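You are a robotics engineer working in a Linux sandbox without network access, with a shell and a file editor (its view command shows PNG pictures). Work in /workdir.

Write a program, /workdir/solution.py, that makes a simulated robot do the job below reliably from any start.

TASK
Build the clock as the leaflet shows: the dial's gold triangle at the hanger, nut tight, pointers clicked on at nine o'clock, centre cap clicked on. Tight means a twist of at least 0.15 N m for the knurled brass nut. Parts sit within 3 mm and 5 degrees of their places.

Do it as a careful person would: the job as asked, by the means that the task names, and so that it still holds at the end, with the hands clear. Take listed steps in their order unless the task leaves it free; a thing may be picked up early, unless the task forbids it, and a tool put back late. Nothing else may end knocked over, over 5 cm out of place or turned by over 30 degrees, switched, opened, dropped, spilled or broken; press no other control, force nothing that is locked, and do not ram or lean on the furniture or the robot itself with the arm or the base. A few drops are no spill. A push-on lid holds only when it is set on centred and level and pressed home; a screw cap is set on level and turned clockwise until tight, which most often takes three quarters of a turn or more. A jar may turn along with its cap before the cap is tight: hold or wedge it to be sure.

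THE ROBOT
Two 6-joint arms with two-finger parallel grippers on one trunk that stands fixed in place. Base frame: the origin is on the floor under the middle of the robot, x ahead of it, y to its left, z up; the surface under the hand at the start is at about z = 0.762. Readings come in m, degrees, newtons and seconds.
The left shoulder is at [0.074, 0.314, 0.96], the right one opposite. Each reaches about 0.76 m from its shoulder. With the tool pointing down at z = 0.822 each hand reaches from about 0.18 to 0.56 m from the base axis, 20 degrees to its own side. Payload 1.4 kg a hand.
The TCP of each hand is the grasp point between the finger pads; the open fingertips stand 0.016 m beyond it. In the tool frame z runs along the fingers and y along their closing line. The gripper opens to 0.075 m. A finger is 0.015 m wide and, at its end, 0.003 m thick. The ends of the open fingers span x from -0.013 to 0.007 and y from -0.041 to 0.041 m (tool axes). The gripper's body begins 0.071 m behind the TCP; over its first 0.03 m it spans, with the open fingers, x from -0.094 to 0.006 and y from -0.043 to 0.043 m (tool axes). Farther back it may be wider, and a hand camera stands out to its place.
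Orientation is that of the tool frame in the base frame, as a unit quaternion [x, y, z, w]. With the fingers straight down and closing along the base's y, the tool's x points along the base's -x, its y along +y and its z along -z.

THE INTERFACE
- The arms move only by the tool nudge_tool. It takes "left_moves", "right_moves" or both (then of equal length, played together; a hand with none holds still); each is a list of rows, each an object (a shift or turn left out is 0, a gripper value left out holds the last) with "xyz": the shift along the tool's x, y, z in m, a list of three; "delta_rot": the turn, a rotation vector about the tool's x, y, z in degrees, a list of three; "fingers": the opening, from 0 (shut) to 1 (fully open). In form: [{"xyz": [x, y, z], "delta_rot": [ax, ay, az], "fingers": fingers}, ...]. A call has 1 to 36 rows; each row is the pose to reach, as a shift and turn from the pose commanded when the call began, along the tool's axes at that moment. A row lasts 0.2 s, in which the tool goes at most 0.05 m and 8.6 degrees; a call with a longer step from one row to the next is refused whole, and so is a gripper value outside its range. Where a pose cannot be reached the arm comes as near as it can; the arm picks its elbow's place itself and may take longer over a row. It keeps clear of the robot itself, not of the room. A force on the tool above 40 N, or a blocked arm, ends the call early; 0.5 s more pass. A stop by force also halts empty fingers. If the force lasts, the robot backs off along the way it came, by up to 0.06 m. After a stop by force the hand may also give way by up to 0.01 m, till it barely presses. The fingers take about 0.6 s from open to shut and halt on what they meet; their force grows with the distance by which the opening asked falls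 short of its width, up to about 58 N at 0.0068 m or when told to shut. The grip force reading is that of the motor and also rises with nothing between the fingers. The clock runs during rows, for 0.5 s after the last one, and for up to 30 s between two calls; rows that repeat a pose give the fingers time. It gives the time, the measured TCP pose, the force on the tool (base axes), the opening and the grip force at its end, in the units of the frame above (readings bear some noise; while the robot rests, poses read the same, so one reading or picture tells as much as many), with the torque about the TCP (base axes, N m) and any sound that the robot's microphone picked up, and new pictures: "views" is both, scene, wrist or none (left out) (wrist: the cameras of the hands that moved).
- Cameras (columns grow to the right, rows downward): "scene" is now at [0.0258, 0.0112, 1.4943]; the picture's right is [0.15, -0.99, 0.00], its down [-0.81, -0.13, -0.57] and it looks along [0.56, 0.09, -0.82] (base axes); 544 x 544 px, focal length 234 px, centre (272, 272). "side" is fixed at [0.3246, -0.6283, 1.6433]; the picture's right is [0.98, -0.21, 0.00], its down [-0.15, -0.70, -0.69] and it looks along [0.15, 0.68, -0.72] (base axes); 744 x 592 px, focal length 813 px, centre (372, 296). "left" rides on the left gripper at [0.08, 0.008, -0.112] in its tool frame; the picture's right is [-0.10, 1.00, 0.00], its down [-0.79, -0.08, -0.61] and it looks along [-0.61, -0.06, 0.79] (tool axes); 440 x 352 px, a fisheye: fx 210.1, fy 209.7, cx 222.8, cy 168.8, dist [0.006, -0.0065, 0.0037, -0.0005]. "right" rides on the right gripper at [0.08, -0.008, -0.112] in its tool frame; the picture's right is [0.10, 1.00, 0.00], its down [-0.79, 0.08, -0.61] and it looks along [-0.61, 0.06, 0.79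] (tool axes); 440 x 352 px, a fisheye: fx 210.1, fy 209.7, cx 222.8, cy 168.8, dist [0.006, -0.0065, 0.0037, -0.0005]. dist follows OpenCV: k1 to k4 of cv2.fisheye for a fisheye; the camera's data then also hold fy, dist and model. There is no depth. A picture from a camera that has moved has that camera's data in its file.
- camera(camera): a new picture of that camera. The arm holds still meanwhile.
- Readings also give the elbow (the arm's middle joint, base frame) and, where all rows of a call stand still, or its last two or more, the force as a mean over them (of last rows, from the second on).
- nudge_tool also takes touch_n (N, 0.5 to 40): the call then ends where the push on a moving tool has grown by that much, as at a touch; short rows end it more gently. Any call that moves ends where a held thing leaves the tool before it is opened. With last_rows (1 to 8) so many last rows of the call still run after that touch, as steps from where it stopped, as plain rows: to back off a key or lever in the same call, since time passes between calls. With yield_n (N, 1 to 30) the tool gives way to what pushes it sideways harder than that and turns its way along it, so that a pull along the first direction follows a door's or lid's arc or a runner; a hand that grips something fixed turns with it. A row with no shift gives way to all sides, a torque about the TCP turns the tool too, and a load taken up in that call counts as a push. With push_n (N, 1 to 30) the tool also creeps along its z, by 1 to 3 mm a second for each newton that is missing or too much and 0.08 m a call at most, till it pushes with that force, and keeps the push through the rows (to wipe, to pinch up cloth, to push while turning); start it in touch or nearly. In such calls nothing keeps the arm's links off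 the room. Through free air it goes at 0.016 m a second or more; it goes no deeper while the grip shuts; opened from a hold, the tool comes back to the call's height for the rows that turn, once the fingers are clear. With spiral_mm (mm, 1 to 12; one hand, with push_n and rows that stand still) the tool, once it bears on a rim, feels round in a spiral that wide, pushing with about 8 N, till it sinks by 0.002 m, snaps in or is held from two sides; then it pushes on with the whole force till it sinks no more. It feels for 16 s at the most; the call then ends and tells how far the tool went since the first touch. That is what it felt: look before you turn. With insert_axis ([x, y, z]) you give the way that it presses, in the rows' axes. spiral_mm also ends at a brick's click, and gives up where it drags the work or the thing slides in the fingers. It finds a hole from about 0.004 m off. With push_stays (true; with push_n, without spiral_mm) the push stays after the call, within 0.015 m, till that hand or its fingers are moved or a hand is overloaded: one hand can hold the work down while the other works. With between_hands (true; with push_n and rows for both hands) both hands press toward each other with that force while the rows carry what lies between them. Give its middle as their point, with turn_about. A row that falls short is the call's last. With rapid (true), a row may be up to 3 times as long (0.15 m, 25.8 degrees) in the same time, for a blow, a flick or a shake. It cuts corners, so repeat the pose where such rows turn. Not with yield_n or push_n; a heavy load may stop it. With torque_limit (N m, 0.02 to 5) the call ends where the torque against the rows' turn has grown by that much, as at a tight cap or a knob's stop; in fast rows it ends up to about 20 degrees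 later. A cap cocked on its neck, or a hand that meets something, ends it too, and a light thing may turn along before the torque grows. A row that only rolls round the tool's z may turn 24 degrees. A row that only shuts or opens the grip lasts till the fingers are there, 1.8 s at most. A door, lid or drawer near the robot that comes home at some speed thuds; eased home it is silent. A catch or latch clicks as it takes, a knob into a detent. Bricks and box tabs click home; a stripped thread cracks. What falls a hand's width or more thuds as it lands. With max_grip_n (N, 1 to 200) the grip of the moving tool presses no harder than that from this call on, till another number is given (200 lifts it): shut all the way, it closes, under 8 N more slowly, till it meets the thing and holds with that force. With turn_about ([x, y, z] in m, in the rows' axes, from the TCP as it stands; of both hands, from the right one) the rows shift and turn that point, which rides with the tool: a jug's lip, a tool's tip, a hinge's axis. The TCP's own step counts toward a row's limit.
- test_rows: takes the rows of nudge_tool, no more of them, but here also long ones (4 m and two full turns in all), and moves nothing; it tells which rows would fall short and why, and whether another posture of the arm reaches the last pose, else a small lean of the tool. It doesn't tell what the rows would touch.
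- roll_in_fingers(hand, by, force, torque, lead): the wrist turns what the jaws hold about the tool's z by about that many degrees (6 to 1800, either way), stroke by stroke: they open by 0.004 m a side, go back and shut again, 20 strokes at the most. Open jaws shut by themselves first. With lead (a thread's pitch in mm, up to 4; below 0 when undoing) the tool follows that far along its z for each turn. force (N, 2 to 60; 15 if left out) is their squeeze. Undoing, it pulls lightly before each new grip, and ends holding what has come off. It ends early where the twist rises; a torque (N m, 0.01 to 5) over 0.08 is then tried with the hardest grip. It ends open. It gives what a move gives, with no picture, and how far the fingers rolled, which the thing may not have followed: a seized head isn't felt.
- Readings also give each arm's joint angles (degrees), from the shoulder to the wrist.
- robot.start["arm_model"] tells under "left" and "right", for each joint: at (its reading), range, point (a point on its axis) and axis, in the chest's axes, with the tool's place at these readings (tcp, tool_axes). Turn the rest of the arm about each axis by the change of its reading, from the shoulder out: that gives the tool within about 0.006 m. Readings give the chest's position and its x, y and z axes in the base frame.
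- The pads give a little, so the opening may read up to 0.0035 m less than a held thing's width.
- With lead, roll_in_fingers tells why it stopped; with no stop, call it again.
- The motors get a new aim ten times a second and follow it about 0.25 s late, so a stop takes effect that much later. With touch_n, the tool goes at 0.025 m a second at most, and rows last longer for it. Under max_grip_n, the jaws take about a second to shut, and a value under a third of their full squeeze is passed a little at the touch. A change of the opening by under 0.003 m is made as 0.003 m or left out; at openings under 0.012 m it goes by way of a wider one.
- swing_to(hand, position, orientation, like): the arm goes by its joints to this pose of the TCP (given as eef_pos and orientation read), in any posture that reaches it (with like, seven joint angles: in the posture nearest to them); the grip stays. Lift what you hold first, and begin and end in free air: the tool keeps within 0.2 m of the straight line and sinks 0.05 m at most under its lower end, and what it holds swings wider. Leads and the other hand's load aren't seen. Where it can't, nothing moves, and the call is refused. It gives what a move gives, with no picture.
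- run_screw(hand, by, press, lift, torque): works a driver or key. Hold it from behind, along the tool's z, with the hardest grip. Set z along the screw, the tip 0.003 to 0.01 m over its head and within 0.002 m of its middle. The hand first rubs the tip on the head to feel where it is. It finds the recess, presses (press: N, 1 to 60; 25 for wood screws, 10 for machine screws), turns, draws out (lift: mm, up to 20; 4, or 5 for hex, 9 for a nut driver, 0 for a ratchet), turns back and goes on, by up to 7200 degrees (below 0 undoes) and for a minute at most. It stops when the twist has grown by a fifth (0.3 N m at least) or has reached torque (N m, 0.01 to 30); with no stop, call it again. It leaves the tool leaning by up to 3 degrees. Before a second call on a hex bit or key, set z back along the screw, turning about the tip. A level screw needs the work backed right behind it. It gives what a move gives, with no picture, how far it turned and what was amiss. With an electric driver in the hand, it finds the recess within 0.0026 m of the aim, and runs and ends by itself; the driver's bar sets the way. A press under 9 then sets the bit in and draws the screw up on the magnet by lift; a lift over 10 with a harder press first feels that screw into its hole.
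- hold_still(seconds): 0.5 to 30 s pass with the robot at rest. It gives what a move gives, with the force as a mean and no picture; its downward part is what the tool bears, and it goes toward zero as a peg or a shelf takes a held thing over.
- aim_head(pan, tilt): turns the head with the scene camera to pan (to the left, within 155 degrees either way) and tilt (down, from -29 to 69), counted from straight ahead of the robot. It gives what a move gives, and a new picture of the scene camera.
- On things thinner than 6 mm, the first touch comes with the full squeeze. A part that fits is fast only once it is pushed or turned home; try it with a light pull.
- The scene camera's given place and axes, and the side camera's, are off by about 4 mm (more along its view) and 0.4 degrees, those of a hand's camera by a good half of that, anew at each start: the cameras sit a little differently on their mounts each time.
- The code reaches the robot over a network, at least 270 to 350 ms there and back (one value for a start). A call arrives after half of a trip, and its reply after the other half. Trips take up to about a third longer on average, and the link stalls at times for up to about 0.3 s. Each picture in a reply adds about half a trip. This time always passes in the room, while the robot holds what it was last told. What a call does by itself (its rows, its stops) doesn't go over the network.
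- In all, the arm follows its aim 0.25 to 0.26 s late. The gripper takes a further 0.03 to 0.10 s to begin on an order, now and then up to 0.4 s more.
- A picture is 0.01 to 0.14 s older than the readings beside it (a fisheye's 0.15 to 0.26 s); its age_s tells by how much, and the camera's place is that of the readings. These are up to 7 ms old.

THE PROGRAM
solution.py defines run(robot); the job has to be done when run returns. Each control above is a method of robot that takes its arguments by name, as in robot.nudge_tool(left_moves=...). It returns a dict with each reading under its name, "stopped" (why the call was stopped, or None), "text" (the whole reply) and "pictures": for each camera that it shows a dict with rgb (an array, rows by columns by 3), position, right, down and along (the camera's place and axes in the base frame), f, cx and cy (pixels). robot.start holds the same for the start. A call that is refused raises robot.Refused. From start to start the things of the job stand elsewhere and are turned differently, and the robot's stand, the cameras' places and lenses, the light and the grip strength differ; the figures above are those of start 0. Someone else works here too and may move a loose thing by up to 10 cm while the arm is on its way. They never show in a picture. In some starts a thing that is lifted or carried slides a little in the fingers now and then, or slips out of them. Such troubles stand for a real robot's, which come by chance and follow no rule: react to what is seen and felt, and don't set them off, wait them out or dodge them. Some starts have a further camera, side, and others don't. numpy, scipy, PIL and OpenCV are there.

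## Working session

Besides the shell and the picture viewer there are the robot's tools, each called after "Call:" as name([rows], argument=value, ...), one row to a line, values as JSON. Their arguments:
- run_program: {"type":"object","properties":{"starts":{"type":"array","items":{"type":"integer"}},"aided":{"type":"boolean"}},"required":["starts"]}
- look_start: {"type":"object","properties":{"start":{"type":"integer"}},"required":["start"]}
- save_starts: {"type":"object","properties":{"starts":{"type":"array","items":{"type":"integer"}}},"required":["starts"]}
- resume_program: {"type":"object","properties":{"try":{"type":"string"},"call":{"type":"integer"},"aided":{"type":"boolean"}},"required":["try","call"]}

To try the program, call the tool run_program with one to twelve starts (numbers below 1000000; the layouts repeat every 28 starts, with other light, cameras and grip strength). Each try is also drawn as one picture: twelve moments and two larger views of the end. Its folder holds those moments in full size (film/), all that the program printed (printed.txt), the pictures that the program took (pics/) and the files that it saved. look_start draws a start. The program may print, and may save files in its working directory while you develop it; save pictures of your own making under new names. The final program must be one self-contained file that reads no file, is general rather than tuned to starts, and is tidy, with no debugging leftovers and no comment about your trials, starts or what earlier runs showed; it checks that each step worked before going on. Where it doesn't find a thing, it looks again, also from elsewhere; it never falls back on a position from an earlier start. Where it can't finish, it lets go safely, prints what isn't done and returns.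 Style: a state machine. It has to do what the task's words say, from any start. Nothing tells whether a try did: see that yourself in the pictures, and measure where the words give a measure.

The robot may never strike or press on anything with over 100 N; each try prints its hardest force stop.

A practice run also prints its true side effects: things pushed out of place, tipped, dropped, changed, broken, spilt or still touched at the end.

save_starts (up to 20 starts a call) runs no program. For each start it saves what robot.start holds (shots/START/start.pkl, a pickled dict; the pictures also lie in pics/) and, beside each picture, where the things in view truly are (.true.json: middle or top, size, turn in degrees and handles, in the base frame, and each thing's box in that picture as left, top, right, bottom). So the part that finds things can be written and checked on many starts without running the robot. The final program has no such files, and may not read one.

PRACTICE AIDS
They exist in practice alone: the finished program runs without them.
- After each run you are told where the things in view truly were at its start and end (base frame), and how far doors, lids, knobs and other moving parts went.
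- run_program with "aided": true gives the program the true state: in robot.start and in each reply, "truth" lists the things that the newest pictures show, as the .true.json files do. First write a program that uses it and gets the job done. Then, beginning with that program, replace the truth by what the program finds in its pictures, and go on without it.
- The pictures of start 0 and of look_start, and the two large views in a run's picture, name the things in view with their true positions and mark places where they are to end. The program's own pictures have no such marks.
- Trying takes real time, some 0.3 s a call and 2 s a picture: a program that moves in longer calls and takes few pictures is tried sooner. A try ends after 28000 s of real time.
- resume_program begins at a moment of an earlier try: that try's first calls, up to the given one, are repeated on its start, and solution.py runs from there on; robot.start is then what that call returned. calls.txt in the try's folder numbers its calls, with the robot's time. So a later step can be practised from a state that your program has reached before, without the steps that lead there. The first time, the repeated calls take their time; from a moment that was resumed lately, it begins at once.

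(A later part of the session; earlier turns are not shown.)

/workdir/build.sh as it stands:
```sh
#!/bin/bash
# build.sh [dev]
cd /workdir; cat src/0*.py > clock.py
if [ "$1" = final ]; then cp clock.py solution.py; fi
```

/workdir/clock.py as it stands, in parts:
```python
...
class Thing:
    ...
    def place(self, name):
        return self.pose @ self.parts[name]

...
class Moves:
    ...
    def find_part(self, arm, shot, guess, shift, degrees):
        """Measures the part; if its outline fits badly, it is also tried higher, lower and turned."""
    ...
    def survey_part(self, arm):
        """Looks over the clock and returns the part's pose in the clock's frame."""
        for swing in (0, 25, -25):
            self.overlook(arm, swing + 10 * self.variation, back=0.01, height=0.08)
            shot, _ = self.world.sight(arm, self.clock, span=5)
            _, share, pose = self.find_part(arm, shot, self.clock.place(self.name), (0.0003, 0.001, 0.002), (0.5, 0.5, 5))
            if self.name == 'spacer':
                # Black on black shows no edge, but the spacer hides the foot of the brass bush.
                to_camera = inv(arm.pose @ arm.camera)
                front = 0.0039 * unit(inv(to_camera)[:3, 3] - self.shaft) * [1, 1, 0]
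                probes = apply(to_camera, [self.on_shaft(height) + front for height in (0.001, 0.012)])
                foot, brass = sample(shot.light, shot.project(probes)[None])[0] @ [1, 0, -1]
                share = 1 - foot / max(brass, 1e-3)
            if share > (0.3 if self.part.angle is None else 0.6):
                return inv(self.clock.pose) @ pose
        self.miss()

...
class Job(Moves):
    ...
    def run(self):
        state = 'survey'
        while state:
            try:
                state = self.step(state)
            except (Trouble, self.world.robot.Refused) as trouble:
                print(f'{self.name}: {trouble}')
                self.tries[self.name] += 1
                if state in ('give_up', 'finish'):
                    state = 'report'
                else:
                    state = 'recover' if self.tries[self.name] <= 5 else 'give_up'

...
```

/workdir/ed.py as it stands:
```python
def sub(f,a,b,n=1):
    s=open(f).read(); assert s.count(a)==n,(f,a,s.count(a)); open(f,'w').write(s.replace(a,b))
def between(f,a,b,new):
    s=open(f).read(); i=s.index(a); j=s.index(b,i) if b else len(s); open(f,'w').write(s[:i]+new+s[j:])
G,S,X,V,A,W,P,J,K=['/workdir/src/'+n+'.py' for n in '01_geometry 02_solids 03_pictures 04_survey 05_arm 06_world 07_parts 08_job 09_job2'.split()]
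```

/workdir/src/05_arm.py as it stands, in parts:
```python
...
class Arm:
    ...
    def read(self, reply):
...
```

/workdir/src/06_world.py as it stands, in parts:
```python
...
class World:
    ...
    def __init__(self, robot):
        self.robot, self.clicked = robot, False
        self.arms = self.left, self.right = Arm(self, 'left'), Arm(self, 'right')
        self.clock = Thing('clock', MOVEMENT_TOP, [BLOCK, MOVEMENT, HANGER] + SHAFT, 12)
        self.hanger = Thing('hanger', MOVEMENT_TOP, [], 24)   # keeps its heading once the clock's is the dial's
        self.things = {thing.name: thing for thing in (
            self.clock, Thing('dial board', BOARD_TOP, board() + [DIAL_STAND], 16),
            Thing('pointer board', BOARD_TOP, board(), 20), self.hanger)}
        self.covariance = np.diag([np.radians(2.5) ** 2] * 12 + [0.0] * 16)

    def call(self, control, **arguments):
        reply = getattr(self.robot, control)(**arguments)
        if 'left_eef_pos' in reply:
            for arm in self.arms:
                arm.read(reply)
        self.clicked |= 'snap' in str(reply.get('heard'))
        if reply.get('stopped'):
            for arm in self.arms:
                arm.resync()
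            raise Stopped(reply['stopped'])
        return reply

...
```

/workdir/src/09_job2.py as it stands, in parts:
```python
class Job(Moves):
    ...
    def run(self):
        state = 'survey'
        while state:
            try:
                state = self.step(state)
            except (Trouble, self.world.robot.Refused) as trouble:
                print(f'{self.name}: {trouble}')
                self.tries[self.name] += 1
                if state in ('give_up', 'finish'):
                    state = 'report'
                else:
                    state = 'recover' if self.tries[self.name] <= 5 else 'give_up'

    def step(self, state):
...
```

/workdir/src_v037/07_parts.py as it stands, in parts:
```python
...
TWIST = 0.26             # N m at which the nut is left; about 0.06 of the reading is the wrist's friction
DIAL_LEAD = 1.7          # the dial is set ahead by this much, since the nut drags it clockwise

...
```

```bash
cd /workdir; cat src/03_pictures.py src/04_survey.py
```

```text
# ---------------------------------------------------------------- pictures

COLOURS = {'table': (1, 1, 1), 'steel': (1, 1, 1), 'white': (1, 1, 1), 'wood': (1, 0.79, 0.5),
           'shaded wood': (1, 0.79, 0.5), 'brass': (1, 0.68, 0.12), 'resin': (0.15, 0.6, 0.72),
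           'black': (0, 0, 0), 'robot': (0, 0, 0)}
MATERIALS = list(COLOURS)


def contrast(inside, outside):
    """Weights on red, green and blue that tell one material from another; zero if none do."""
    a, b = np.array(COLOURS[inside], float), np.array(COLOURS[outside], float)
    if (inside, outside) == ('wood', 'shaded wood'):
        return np.array([0.7, 0.3, 0])
    if (inside, outside) == ('shaded wood', 'table'):
        return np.array([0, 0, -1.0])
    if outside == 'robot' or np.allclose(a, b):
        return np.zeros(3)
    if not a.any() or not b.any():
        return unit(a) - unit(b)
    if {inside, outside} == {'brass', 'resin'}:
        return np.array([0.6, 0.15, -0.75]) * (1 if inside == 'brass' else -1)
    if 'resin' in (inside, outside):
        return np.array([-1.0 if inside == 'resin' else 1.0, 0, 0])
    return unit(a - (a @ unit(b)) * unit(b))


CONTRAST = np.array([[contrast(a, b) for b in MATERIALS] for a in MATERIALS])


class Shot:
    """A picture with its camera model; colours are balanced on a part known to be grey."""

    def __init__(self, picture):
        rgb = np.asarray(picture['rgb'], np.float32)
        self.dist = picture.get('dist')
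        self.focal = np.array([picture['f'], picture.get('fy', picture['f'])])
        self.centre = np.array([picture['cx'], picture['cy']]) - 0.5
        u, _, vt = np.linalg.svd(np.array([picture['right'], picture['down'], picture['along']]).T)
        self.pose = frame(picture['position'], u @ vt)
        if self.dist is None:
            grey = np.median(rgb[136:-136, 136:-136].reshape(-1, 3), 0)
        else:
            grey = rgb[285:345, 170:270].reshape(-1, 3).mean(0)   # the gripper's body
        self.rgb = rgb * (grey.mean() / np.maximum(grey, 1)).astype(np.float32)
        self.light = 255 * (self.rgb / 255) ** 2.2

    def bend(self, angle):
        return 1 + sum(k * angle ** (2 * i + 2) for i, k in enumerate(self.dist))

    def project(self, X):
        """Pixels of points given in the camera's frame."""
        if self.dist is None:
            return X[..., :2] / np.maximum(X[..., 2:], 1e-3) * self.focal + self.centre
        radius = np.maximum(np.hypot(X[..., 0], X[..., 1]), 1e-12)
        angle = np.arctan2(radius, X[..., 2])
        return X[..., :2] * (angle * self.bend(angle) / radius)[..., None] * self.focal + self.centre

    def ray(self, pixel):
        flat = (pixel - self.centre) / self.focal
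        if self.dist is None:
            return unit(np.r_[flat, 1])
        angle = radius = np.linalg.norm(flat)
        for _ in range(5):
            angle = radius / self.bend(angle)
        return np.r_[unit(flat) * np.sin(angle), np.cos(angle)]

    def inside(self, pixels, margin=4):
        within = ((pixels > margin) & (pixels < np.array(self.rgb.shape[1::-1]) - 1 - margin)).all(-1)
        if self.dist is not None:
            within &= np.linalg.norm(pixels - self.centre, axis=-1) < 222 - margin
        return within


def sample(image, pixels):
    """Interpolated values of an image at a two-dimensional array of pixels."""
    pixels = pixels.astype(np.float32)
    return cv2.remap(image, pixels[..., 0], pixels[..., 1], cv2.INTER_LINEAR, borderMode=cv2.BORDER_REPLICATE)


def placed(bodies, T):
    """Bodies, each with its pose, moved by T."""
    return [(solid, T @ pose) for solid, pose in bodies]


def at_origin(solids):
    return [(solid, np.eye(4)) for solid in solids]


def cast(bodies, rays):
    """First body (in the camera's frame) on each ray, -1 for none, and its distance."""
    distances = np.array([solid.hit(inv(T)[:3, 3], rays @ T[:3, :3]) for solid, T in bodies])
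    nearest = distances.min(0)
    return np.where(np.isfinite(nearest), distances.argmin(0), -1), nearest


def visible_edges(shot, bodies, T, others, spacing=2.0):
    """Outline points of a model that should show as clear edges, with normals, colour weights and owners."""
    pixel = 1 / shot.focal[0]
    points, normals, owners = [], [], []
    for i, (solid, pose) in enumerate(bodies):
        p, n = solid.outline(inv(T @ pose)[:3, 3], spacing * pixel * (1 if solid.size < 0.04 else 1.5))
        points.append(apply(pose, p))
        normals.append(n @ pose[:3, :3].T)
        owners.append(np.full(len(p), i))
    points, normals, owners = np.vstack(points), np.vstack(normals), np.concatenate(owners)
    keep = shot.inside(shot.project(apply(T, points)))
    points, normals, owners = points[keep], normals[keep], owners[keep]
    scene = placed(bodies, T) + list(others)
    materials = np.array([MATERIALS.index(solid.material) for solid, _ in scene] + [MATERIALS.index('table')])
    rays, outward = unit(apply(T, points)), normals @ T[:3, :3].T
    hits = cast(scene, unit(np.vstack([rays + outward * pixel * k for k in (-0.3, -2, 0.4, 2)])))[0].reshape(4, -1)
    seen = materials[hits]
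    weights = CONTRAST[materials[owners], seen[2]]
    keep = (hits[0] == owners) & (seen[1] == materials[owners]) & (seen[2] == seen[3]) & weights.any(1)
    return points[keep], normals[keep], weights[keep], owners[keep]


def picture_normals(shot, T, points, normals):
    X, outward = apply(T, points), normals @ T[:3, :3].T
    pixels = shot.project(X)
    tangent = unit(shot.project(X + 1e-4 * np.cross(unit(X), outward)) - pixels)
    across = np.c_[-tangent[:, 1], tangent[:, 0]]
    return pixels, across * np.sign(np.sum(across * (shot.project(X + 1e-4 * outward) - pixels), 1))[:, None]


def find_edges(shot, pixels, across, weights, reach):
    """Offset and strength of the best edge along each normal; its exact place is read in linear light."""
    steps = np.arange(-reach - 2, reach + 2.01, 0.5)
    lines = pixels[:, None] + across[:, None] * steps[None, :, None]
    along = np.c_[-across[:, 1], across[:, 0]][:, None]

    def slopes(image):
        profile = sum(np.einsum('ntc,nc->nt', sample(image, lines + k * along), weights) for k in (-0.7, 0, 0.7))
        return -2 * gaussian_filter1d(profile / 3, 1.3, axis=1, order=1, mode='nearest')

    strength, slope = slopes(shot.rgb), slopes(shot.light)
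    score = strength * np.exp(-0.5 * (steps / (1.5 * reach)) ** 2)
    score[:, :3] = score[:, -3:] = -1e9
    i, row = score.argmax(1), np.arange(len(pixels))
    strength = strength[row, i]
    for _ in range(3):
        climb = (slope[row, i + 1] > slope[row, i]).astype(int) - (slope[row, i - 1] > slope[row, i])
        i = np.clip(i + climb, 2, len(steps) - 3)
    a, b, c = slope[row, i - 1], slope[row, i], slope[row, i + 1]
    offset = steps[i] + 0.25 * np.clip((a - c) / np.minimum(a - 2 * b + c, -1e-6), -1, 1)
    return offset, np.where((b >= a) & (b >= c), strength, 0)


def find_dots(shot, dots, T, others, reach):
    """The gold dots that show, and their middles in the picture."""
    pixels = shot.project(apply(T, dots))
    clear = shot.inside(pixels, 8)
    for step in ([1, 0, 0], [-1, 0, 0], [0, 1, 0], [0, -1, 0]):
        X = apply(T, dots + 0.005 * np.array(step))
        clear &= cast(others, unit(X))[1] > np.linalg.norm(X, axis=1)
    spread = np.stack([shot.project(apply(T, dots + step)) - pixels for step in np.eye(3)[:2] * 0.004], -1)
    shape = np.linalg.inv(spread @ spread.transpose(0, 2, 1) + 4 * np.eye(2))
    grid = np.mgrid[-8:8.1:0.5, -8:8.1:0.5].reshape(2, -1).T
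    window = np.clip(3 - 2 * np.einsum('gi,nij,gj->ng', grid, shape, grid), 0, 1)
    for mask in [np.linalg.norm(grid, axis=1) < reach + 2] + [window] * 3:
        gold = np.maximum(sample(shot.rgb, pixels[:, None] + grid) @ [0.4, 0.6, -1] - 4, 0)
        weight = gold ** 1.5 * mask
        pixels = pixels + weight @ grid / (weight.sum(1)[:, None] + 1e-6)
    clear &= gold[:, len(grid) // 2] > 10
    return dots[clear], pixels[clear]


def search(shot, bodies, T, others, degrees):
    """Pose within some degrees of the view whose outline lies best on the picture's edges."""
    points, normals, weights, _ = visible_edges(shot, bodies, T, others, spacing=4)
    if len(points) < 10:
        return T
    across = picture_normals(shot, T, points, normals)[1]
    smooth = cv2.GaussianBlur(shot.rgb, (0, 0), 1.5)
    middle = apply(T, points).mean(0)
    count = int(np.radians(degrees) * shot.focal[0] / 2)
    shifts = np.mgrid[-count:count + 1, -count:count + 1].reshape(2, -1).T * 2.0
    highest, found = -np.inf, T
    for roll in np.radians(np.linspace(-degrees, degrees, 7)):
        for scale in (0.94, 1, 1.06):
            tried = shifted(turned(T, ORIGIN, rotation(unit(middle) * roll)), middle * (scale - 1))
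            pixels = shot.project(apply(tried, points))
            inner, outer = (sample(smooth, pixels + k * across + shifts[:, None]) for k in (-2, 2))
            scores = np.tanh(np.einsum('snc,nc->sn', inner - outer, weights) / 15).mean(1)
            if scores.max() > highest:
                highest, centre = scores.max(), pixels.mean(0)
                swing = np.cross(shot.ray(centre), shot.ray(centre + shifts[scores.argmax()]))
                found = turned(tried, ORIGIN, rotation(swing))
    return found


def belief(shift, degrees, axes=np.eye(3)):
    """Information matrix of a pose known to these standard deviations along and about the axes."""
    deviations = np.r_[np.broadcast_to(shift, 3), np.radians(np.broadcast_to(degrees, 3))]
    both = np.kron(np.eye(2), axes)
    return both @ np.diag(deviations ** -2.0) @ both.T


class Fit:
    """The pose of a model in the camera's frame, fitted to a picture's edges from a first guess.

    prior is the belief in the guess, about pivot; share is the part of the outline that was found.
    """

    def __init__(self, shot, bodies, guess, others, prior, pivot=None, reaches=(6, 4, 2.5, 2, 2), dots=None):
        self.pose, self.share, self.found, self.owners = guess, 0.0, np.zeros(0, bool), np.zeros(0, int)
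        self.information = prior
        pivot = guess[:3, 3] if pivot is None else pivot
        for reach in reaches:
            points, normals, weights, owners = visible_edges(shot, bodies, self.pose, others)
            if len(points) < 6:
                return
            pixels, across = picture_normals(shot, self.pose, points, normals)
            offset, strength = find_edges(shot, pixels, across, weights, reach)
            goals, trust = pixels + across * offset[:, None], np.clip((strength - 1.5) / 4, 0, 1)
            if dots is not None:
                shown, middles = find_dots(shot, dots, self.pose, placed(bodies[1:], self.pose) + others, reach)
                points, goals = np.vstack([points, shown, shown]), np.vstack([goals, middles, middles])
                across = np.vstack([across, np.repeat(np.eye(2), len(shown), 0)])
                trust, owners = np.r_[trust, [6] * 2 * len(shown)], np.r_[owners, [-1] * 2 * len(shown)]
            for scale in (reach, reach / 2, max(reach / 3, 0.8), max(reach / 4, 0.8)):
                X = apply(self.pose, points)
                pixels = shot.project(X)
                misses = np.sum((goals - pixels) * across, 1)
                slopes = np.stack([np.sum((shot.project(X + 1e-5 * e) - pixels) * across, 1)
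                                   for e in np.eye(3)], 1) / 1e-5
                J = np.c_[slopes, np.cross(X - pivot, slopes)]
                weight = 4 * trust / (1 + (misses / scale) ** 2) ** 2
                moved = self.pose @ inv(guess)
                drift = np.r_[apply(moved, pivot) - pivot, rotation_vector(moved[:3, :3])]
                self.information = J.T @ (J * weight[:, None]) + prior
                step = np.linalg.solve(self.information, J.T @ (weight * misses) - prior @ drift)
                self.pose = shifted(turned(self.pose, pivot, rotation(step[3:])), step[:3])
        misses = np.sum((goals - shot.project(apply(self.pose, points))) * across, 1)
        self.points, self.owners, self.found = points, owners, (np.abs(misses) < 1) & (trust > 0.3)
        self.share = self.found.sum() / max(len(points), 12)


def triangle_angle(shot, T):
    """Where the gold triangle lies on a dial at pose T (camera's frame), and how well the pattern matches."""
    angles, radii = np.radians(np.arange(0, 360, 0.5)), np.arange(0.052, 0.074, 0.001)[:, None]
    x, y = radii * np.cos(angles), radii * np.sin(angles)
    pixels = shot.project(apply(T, np.stack([x, y, np.full_like(x, DIAL_THICKNESS)], -1)))
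    colours = sample(shot.rgb, pixels)
    gold = np.clip(6 * (colours[..., 0] - colours[..., 2]) / (colours.sum(-1) + 30), 0, 1) * shot.inside(pixels)
    pattern = np.clip(((x - 0.0535) * 0.55 - np.abs(y)) / 0.001 + 0.5, 0, 1)
    for hour, (dx, dy, _) in enumerate(DIAL_DOTS, 1):
        pattern += np.exp(-((x - dx) ** 2 + (y - dy) ** 2) / (2 * (0.002 if hour % 3 else 0.003) ** 2))
    pattern -= pattern.mean(1, keepdims=True)
    match = np.fft.irfft((np.fft.rfft(gold) * np.conj(np.fft.rfft(pattern))).sum(0))
    return wrap(np.degrees(angles[match.argmax()])), match.max() / (pattern ** 2).sum()


# ---------------------------------------------------------------- finding things from the head

MAP_STEP = 0.003
MAP_X, MAP_Y = np.meshgrid(np.arange(0.25, 0.85, MAP_STEP), np.arange(-0.65, 0.70, MAP_STEP), indexing='ij')


def colour_maps(shot):
    """How much each pixel looks like wood, like brass, like the dial's resin and like black plastic."""
    red, _, blue = np.moveaxis(cv2.GaussianBlur(shot.rgb, (0, 0), 0.7), -1, 0)
    warmth = (red - blue) / (red + blue + 20)
    around = cv2.medianBlur((255 * np.clip(warmth, 0.18, 1)).astype(np.uint8), 51) / 255
    bright = shot.rgb.max(-1)
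    maps = {'wood': (warmth - 0.04) / 0.06, 'brass': (warmth - around) / 0.16, 'resin': (-warmth - 0.05) / 0.1,
            'black': (0.8 - bright / (cv2.blur(bright, (41, 41)) + 1)) / 0.2}
    return {colour: np.clip(likeness, 0, 1) for colour, likeness in maps.items()}


def locate(shot, patches, near=None):
    """Level pose that best matches patches of (colour, height, weight, test of x and y); None if none does.

    With near, only places within a short push of that pose count.
    """
    maps = colour_maps(shot)
    allowed = True if near is None else np.hypot(MAP_X - near[0, 3], MAP_Y - near[1, 3]) < 0.2
    views = []
    for colour, height, _, _ in patches:
        pixels = shot.project(apply(inv(shot.pose), np.stack([MAP_X, MAP_Y, np.full_like(MAP_X, height)], -1)))
        views.append(sample(maps[colour], pixels) * shot.inside(pixels))
    grid = np.mgrid[-60:61, -60:61].transpose(1, 2, 0) * MAP_STEP
    highest, found = 0.53 * sum(max(weight, 0) for _, _, weight, _ in patches), None
    for angle in np.arange(-45, 46, 3) + (0 if near is None else heading(near)):
        x, y = np.moveaxis(grid @ about_z(angle)[:2, :2], -1, 0)
        score = 0
        for view, (_, _, weight, test) in zip(views, patches):
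            kernel = test(x, y).astype(np.float32)
            score = score + weight * cv2.filter2D(view, -1, kernel / kernel.sum(), borderType=cv2.BORDER_CONSTANT)
        i = (score * allowed).argmax()
        if score.flat[i] > highest:
            highest, found = score.flat[i], frame([MAP_X.flat[i], MAP_Y.flat[i], 0], about_z(angle))
    return found


def rectangle(half_x, half_y, at=(0, 0), band=None):
    """Test for a rectangle, or for a band of this width just inside (below zero) or outside it."""
    def test(x, y):
        out = np.maximum(np.abs(x - at[0]) - half_x, np.abs(y - at[1]) - half_y)
        return out < 0 if band is None else (out > min(band, 0)) & (out < max(band, 0))
    return test


def circle(radius, at):
    return lambda x, y: np.hypot(x - at[0], y - at[1]) < radius


BOARD_PATCHES = [('wood', BOARD_TOP, 1, rectangle(*BOARD_HALF, band=-0.02)),
                 ('wood', BOARD_TOP, -1, rectangle(*BOARD_HALF, band=0.02))]
DIAL_PATCH = ('resin', BOARD_TOP + 0.052, 1, circle(DIAL_RADIUS, (0.01, 0.04)))
PATCHES = {
    'dial board': BOARD_PATCHES + [DIAL_PATCH],
    'pointer board': BOARD_PATCHES + [DIAL_PATCH[:2] + (-1, DIAL_PATCH[3])],
    'clock': [('black', MOVEMENT_TOP, 1, rectangle(0.027, 0.027)),
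              ('black', MOVEMENT_TOP - 0.007, -1, rectangle(0.044, 0.044, band=-0.008)),
              ('wood', MOVEMENT_TOP - 0.037, 1, rectangle(0.017, 0.04, at=(-0.042, 0))),
              ('wood', MOVEMENT_TOP - 0.037, -1, rectangle(0.07, 0.05, band=0.03))],
}
```

```bash
cd /workdir; cat > e_tmp.py <<'EOF'
from ed import *
sub(J,'''            _, share, pose = self.find_part(arm, shot, self.clock.place(self.name), (0.0003, 0.001, 0.002), (0.5, 0.5, 5))
''','''            guess = self.clock.place(self.name)
            _, share, pose = self.find_part(arm, shot, guess, (0.0003, 0.001, 0.002), (0.5, 0.5, 5))
''')
sub(K,"except (Trouble, self.world.robot.Refused) as trouble:","except (Trouble, self.world.robot.Refused, np.linalg.LinAlgError) as trouble:")
EOF
python3 e_tmp.py; ./build.sh; (python3 mock.py 0 1 2 3 4 5 6 7 > /tmp/m1.txt 2>&1 &) ; DROP="hou cap" python3 mock.py 8 9 10 11 12 13 2>&1 | cut -c1-330; sleep 45; cut -c1-330 /tmp/m1.txt; head -5 runs/037_start100/calls.txt; python3 -m pyflakes clock.py 2>&1 | head
```

```text
8 y0.11 hour pointer: left cap: left The clock is built. calls 387 near 0.102 sw sp:l26/-22 wa:l26/-22 nu:r42/41 sw:l[ 28.  28. -77.] ho:r42/46 [drop r314 z0.749 133] ho:r44/36 mi:l40/-32 ca:l26/-22 [drop r143 z0.740 -8] ca:r44/41 | minJ3 ('thnu', ('r', 52, 50)) cond ('feca', ('r', 114, 33)) 27s
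9 y-0.04 hour pointer: left cap: left cap: neither hand can get at it cap: neither hand can get at it cap: neither hand can get at it cap: neither hand can get at it cap: neither hand can get at it Not done: the cap is not fitted. calls 373 near 0.105 sw sp:l32/-36 wa:l32/-36 nu:r26/29 sw:r[ 28.  74. -26.] ho:r26/49 [drop r130 z
10 y0.06 hour pointer: left cap: left The clock is built. calls 386 near 0.103 sw sp:l26/-27 wa:l26/-27 nu:r34/37 sw:l[ 28.  23. -82.] ho:r36/46 [drop r50 z0.828 5] ho:r44/64 mi:r36/38 ca:r36/37 [drop r175 z0.749 164] ca:r38/37 | minJ3 ('thnu', ('r', 49, 57)) cond ('feca', ('r', 110, 39)) 31s
11 y0.06 hour pointer: left cap: left cap: neither hand can get at it cap: neither hand can get at it cap: neither hand can get at it cap: neither hand can get at it cap: neither hand can get at it Not done: the cap is not fitted. calls 392 near 0.103 sw sp:l26/-27 wa:l26/-27 nu:r34/37 sw:l[ 28.  23. -82.] ho:r36/49 [drop r310 z
12 y0.06 hour pointer: left cap: left The clock is built. calls 401 near 0.103 sw sp:l26/-27 wa:l26/-27 nu:r36/37 sw:l[ 28.  23. -82.] ho:r36/45 [drop r272 z0.749 -54] ho:r42/67 mi:r36/38 ca:l32/-27 [drop r228 z0.749 129] ca:l36/-27 | minJ3 ('thho', ('r', 49, 57)) cond ('fenu', ('r', 92, 44)) 32s
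13 y0.06 hour pointer: left hour pointer: neither hand can get at it hour pointer: neither hand can get at it hour pointer: neither hand can get at it hour pointer: neither hand can get at it hour pointer: neither hand can get at it Not done: the hour pointer is not fitted; the minute pointer is not fitted; the cap is not fitted
0 y0.16 The clock is built. calls 357 near 0.099 sw sp:l26/-17 wa:l26/-17 nu:l40/-17 sw:l[ 28.  33. -72.] ho:r48/47 mi:l36/-25 ca:l26/-17 | minJ3 ('thho', ('r', 47, 44)) cond ('feho', ('r', 100, 38)) 24s
1 y-0.04 The clock is built. calls 356 near 0.105 sw sp:l32/-36 wa:l32/-36 nu:r26/29 sw:r[ 28.  74. -26.] ho:r32/46 mi:r26/28 ca:r26/29 | minJ3 ('thsp', ('l', 51, 58)) cond ('fewa', ('l', 120, 42)) 28s
2 y0.01 The clock is built. calls 358 near 0.104 sw sp:l26/-32 wa:l26/-32 nu:r28/33 sw:l[ 36.  18. -87.] ho:r30/48 mi:r30/33 ca:r30/33 | minJ3 ('thnu', ('r', 49, 62)) cond ('femi', ('r', 114, 47)) 25s
3 y0.06 The clock is built. calls 358 near 0.103 sw sp:l26/-27 wa:l26/-27 nu:r34/37 sw:l[ 28.  23. -82.] ho:r36/46 mi:r36/36 ca:r36/37 | minJ3 ('thnu', ('r', 48, 57)) cond ('feca', ('r', 112, 41)) 27s
4 y0.06 The clock is built. calls 358 near 0.103 sw sp:l26/-27 wa:l26/-27 nu:r34/37 sw:l[ 28.  23. -82.] ho:r36/48 mi:r36/36 ca:r36/37 | minJ3 ('thnu', ('r', 48, 57)) cond ('femi', ('r', 128, 39)) 25s
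5 y0.06 The clock is built. calls 359 near 0.103 sw sp:l26/-27 wa:l26/-27 nu:r34/37 sw:l[ 28.  23. -82.] ho:r36/47 mi:r36/36 ca:l32/-27 | minJ3 ('thnu', ('r', 48, 57)) cond ('femi', ('r', 120, 43)) 24s
6 y0.06 The clock is built. calls 358 near 0.103 sw sp:l26/-27 wa:l26/-27 nu:r34/37 sw:l[ 28.  23. -82.] ho:r36/48 mi:r36/36 ca:r36/37 | minJ3 ('thnu', ('r', 48, 57)) cond ('femi', ('r', 127, 39)) 22s
7 y0.06 The clock is built. calls 358 near 0.103 sw sp:l26/-27 wa:l26/-27 nu:r34/37 sw:l[ 28.  23. -82.] ho:r36/48 mi:r36/36 ca:r36/37 | minJ3 ('thnu', ('r', 49, 57)) cond ('femi', ('r', 122, 40)) 22s
1 1.4 s aim_head
2 7.4 s nudge_tool
3 7.7 s camera
4 10.1 s nudge_tool
5 14.2 s nudge_tool
python3.13: No module named pyflakes
```

```bash
cd /workdir; for s in 100 101 102 103 104 105 106 107 108 109 110 111; do echo "$s $(tail -1 runs/037_start$s/calls.txt) $(tail -1 runs/037_start$s/log.txt)"; done
cat > e_tmp.py <<'EOF'
from ed import *
sub(W,"        self.robot, self.clicked = robot, False\n","        self.robot, self.time, self.clicked = robot, 0, False\n")
sub(W,'''        if 'left_eef_pos' in reply:
''','''        if 'left_eef_pos' in reply:
            self.time = reply['clock']
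''')
sub(K,'''                    state = 'recover' if self.tries[self.name] <= 5 else 'give_up'
''','''                    state = 'recover' if self.tries[self.name] <= 5 and self.world.time < PATIENCE else 'give_up'
''')
sub(P,'''DIAL_LEAD = 1.7 ''','''PATIENCE = 4000          # seconds after which a step that fails is not tried again
DIAL_LEAD = 1.7 ''')
s=open(P).read(); a="PATIENCE = 4000          # seconds after which a step that fails is not tried again\n"
s=s.replace(a,''); i=s.index('\n',s.index('DIAL_LEAD = 1.7'))+1; open(P,'w').write(s[:i]+a+s[i:])
EOF
python3 e_tmp.py; ./build.sh final; grep -n -A8 "^DROOP" solution.py; python3 mock.py 3 | cut -c1-200; awk 'length>120' solution.py; cp -r src src_v040; cp solution.py clock040.py
```

```text
100 926 1443.1 s nudge_tool END call 926 pics 326 real 2986 cpu 61
101 912 1350.9 s nudge_tool END call 912 pics 330 real 2774 cpu 61
102 997 1468.3 s nudge_tool END call 997 pics 370 real 2981 cpu 67
103 1183 1781.8 s nudge_tool END call 1183 pics 464 real 3144 cpu 86
104 1608 2297.1 s nudge_tool END call 1608 pics 639 real 4993 cpu 101
105 1052 1537.5 s nudge_tool END call 1052 pics 403 real 3311 cpu 70
106 2318 3094.2 s camera END call 2318 pics 1044 real 7072 cpu 295
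107 1000 1612.6 s nudge_tool END call 1000 pics 366 real 3250 cpu 63
108 1227 1962.4 s nudge_tool END call 1227 pics 443 real 4086 cpu 76
109 1131 1592.2 s nudge_tool END call 1131 pics 442 real 2987 cpu 75
110 946 1544.1 s nudge_tool END call 946 pics 335 real 3156 cpu 67
111 955 1496.3 s nudge_tool END call 955 pics 341 real 3114 cpu 67
1017:DROOP = 6                # a pointer that is not clicked on hangs its tip by this angle
1018-PITCH = 0.00075          # of the nut's thread
1019-TWIST = 0.26             # N m at which the nut is left; about 0.06 of the reading is the wrist's friction
1020-DIAL_LEAD = 1.7          # the dial is set ahead by this much, since the nut drags it clockwise
1021-PATIENCE = 4000          # seconds after which a step that fails is not tried again
1022-
1023-
1024-def pinch(place, azimuth, tilt):
1025-    """Tool pose whose fingertips reach down to a place, with the flat of the pads just over it."""
3 y0.06 The clock is built. calls 358 near 0.103 sw sp:l26/-27 wa:l26/-27 nu:r34/37 sw:l[ 28.  23. -82.] ho:r36/46 mi:r36/36 ca:r36/37 | minJ3 ('thnu', ('r', 48, 57)) cond ('feca', ('r', 112, 41)) 26s
```

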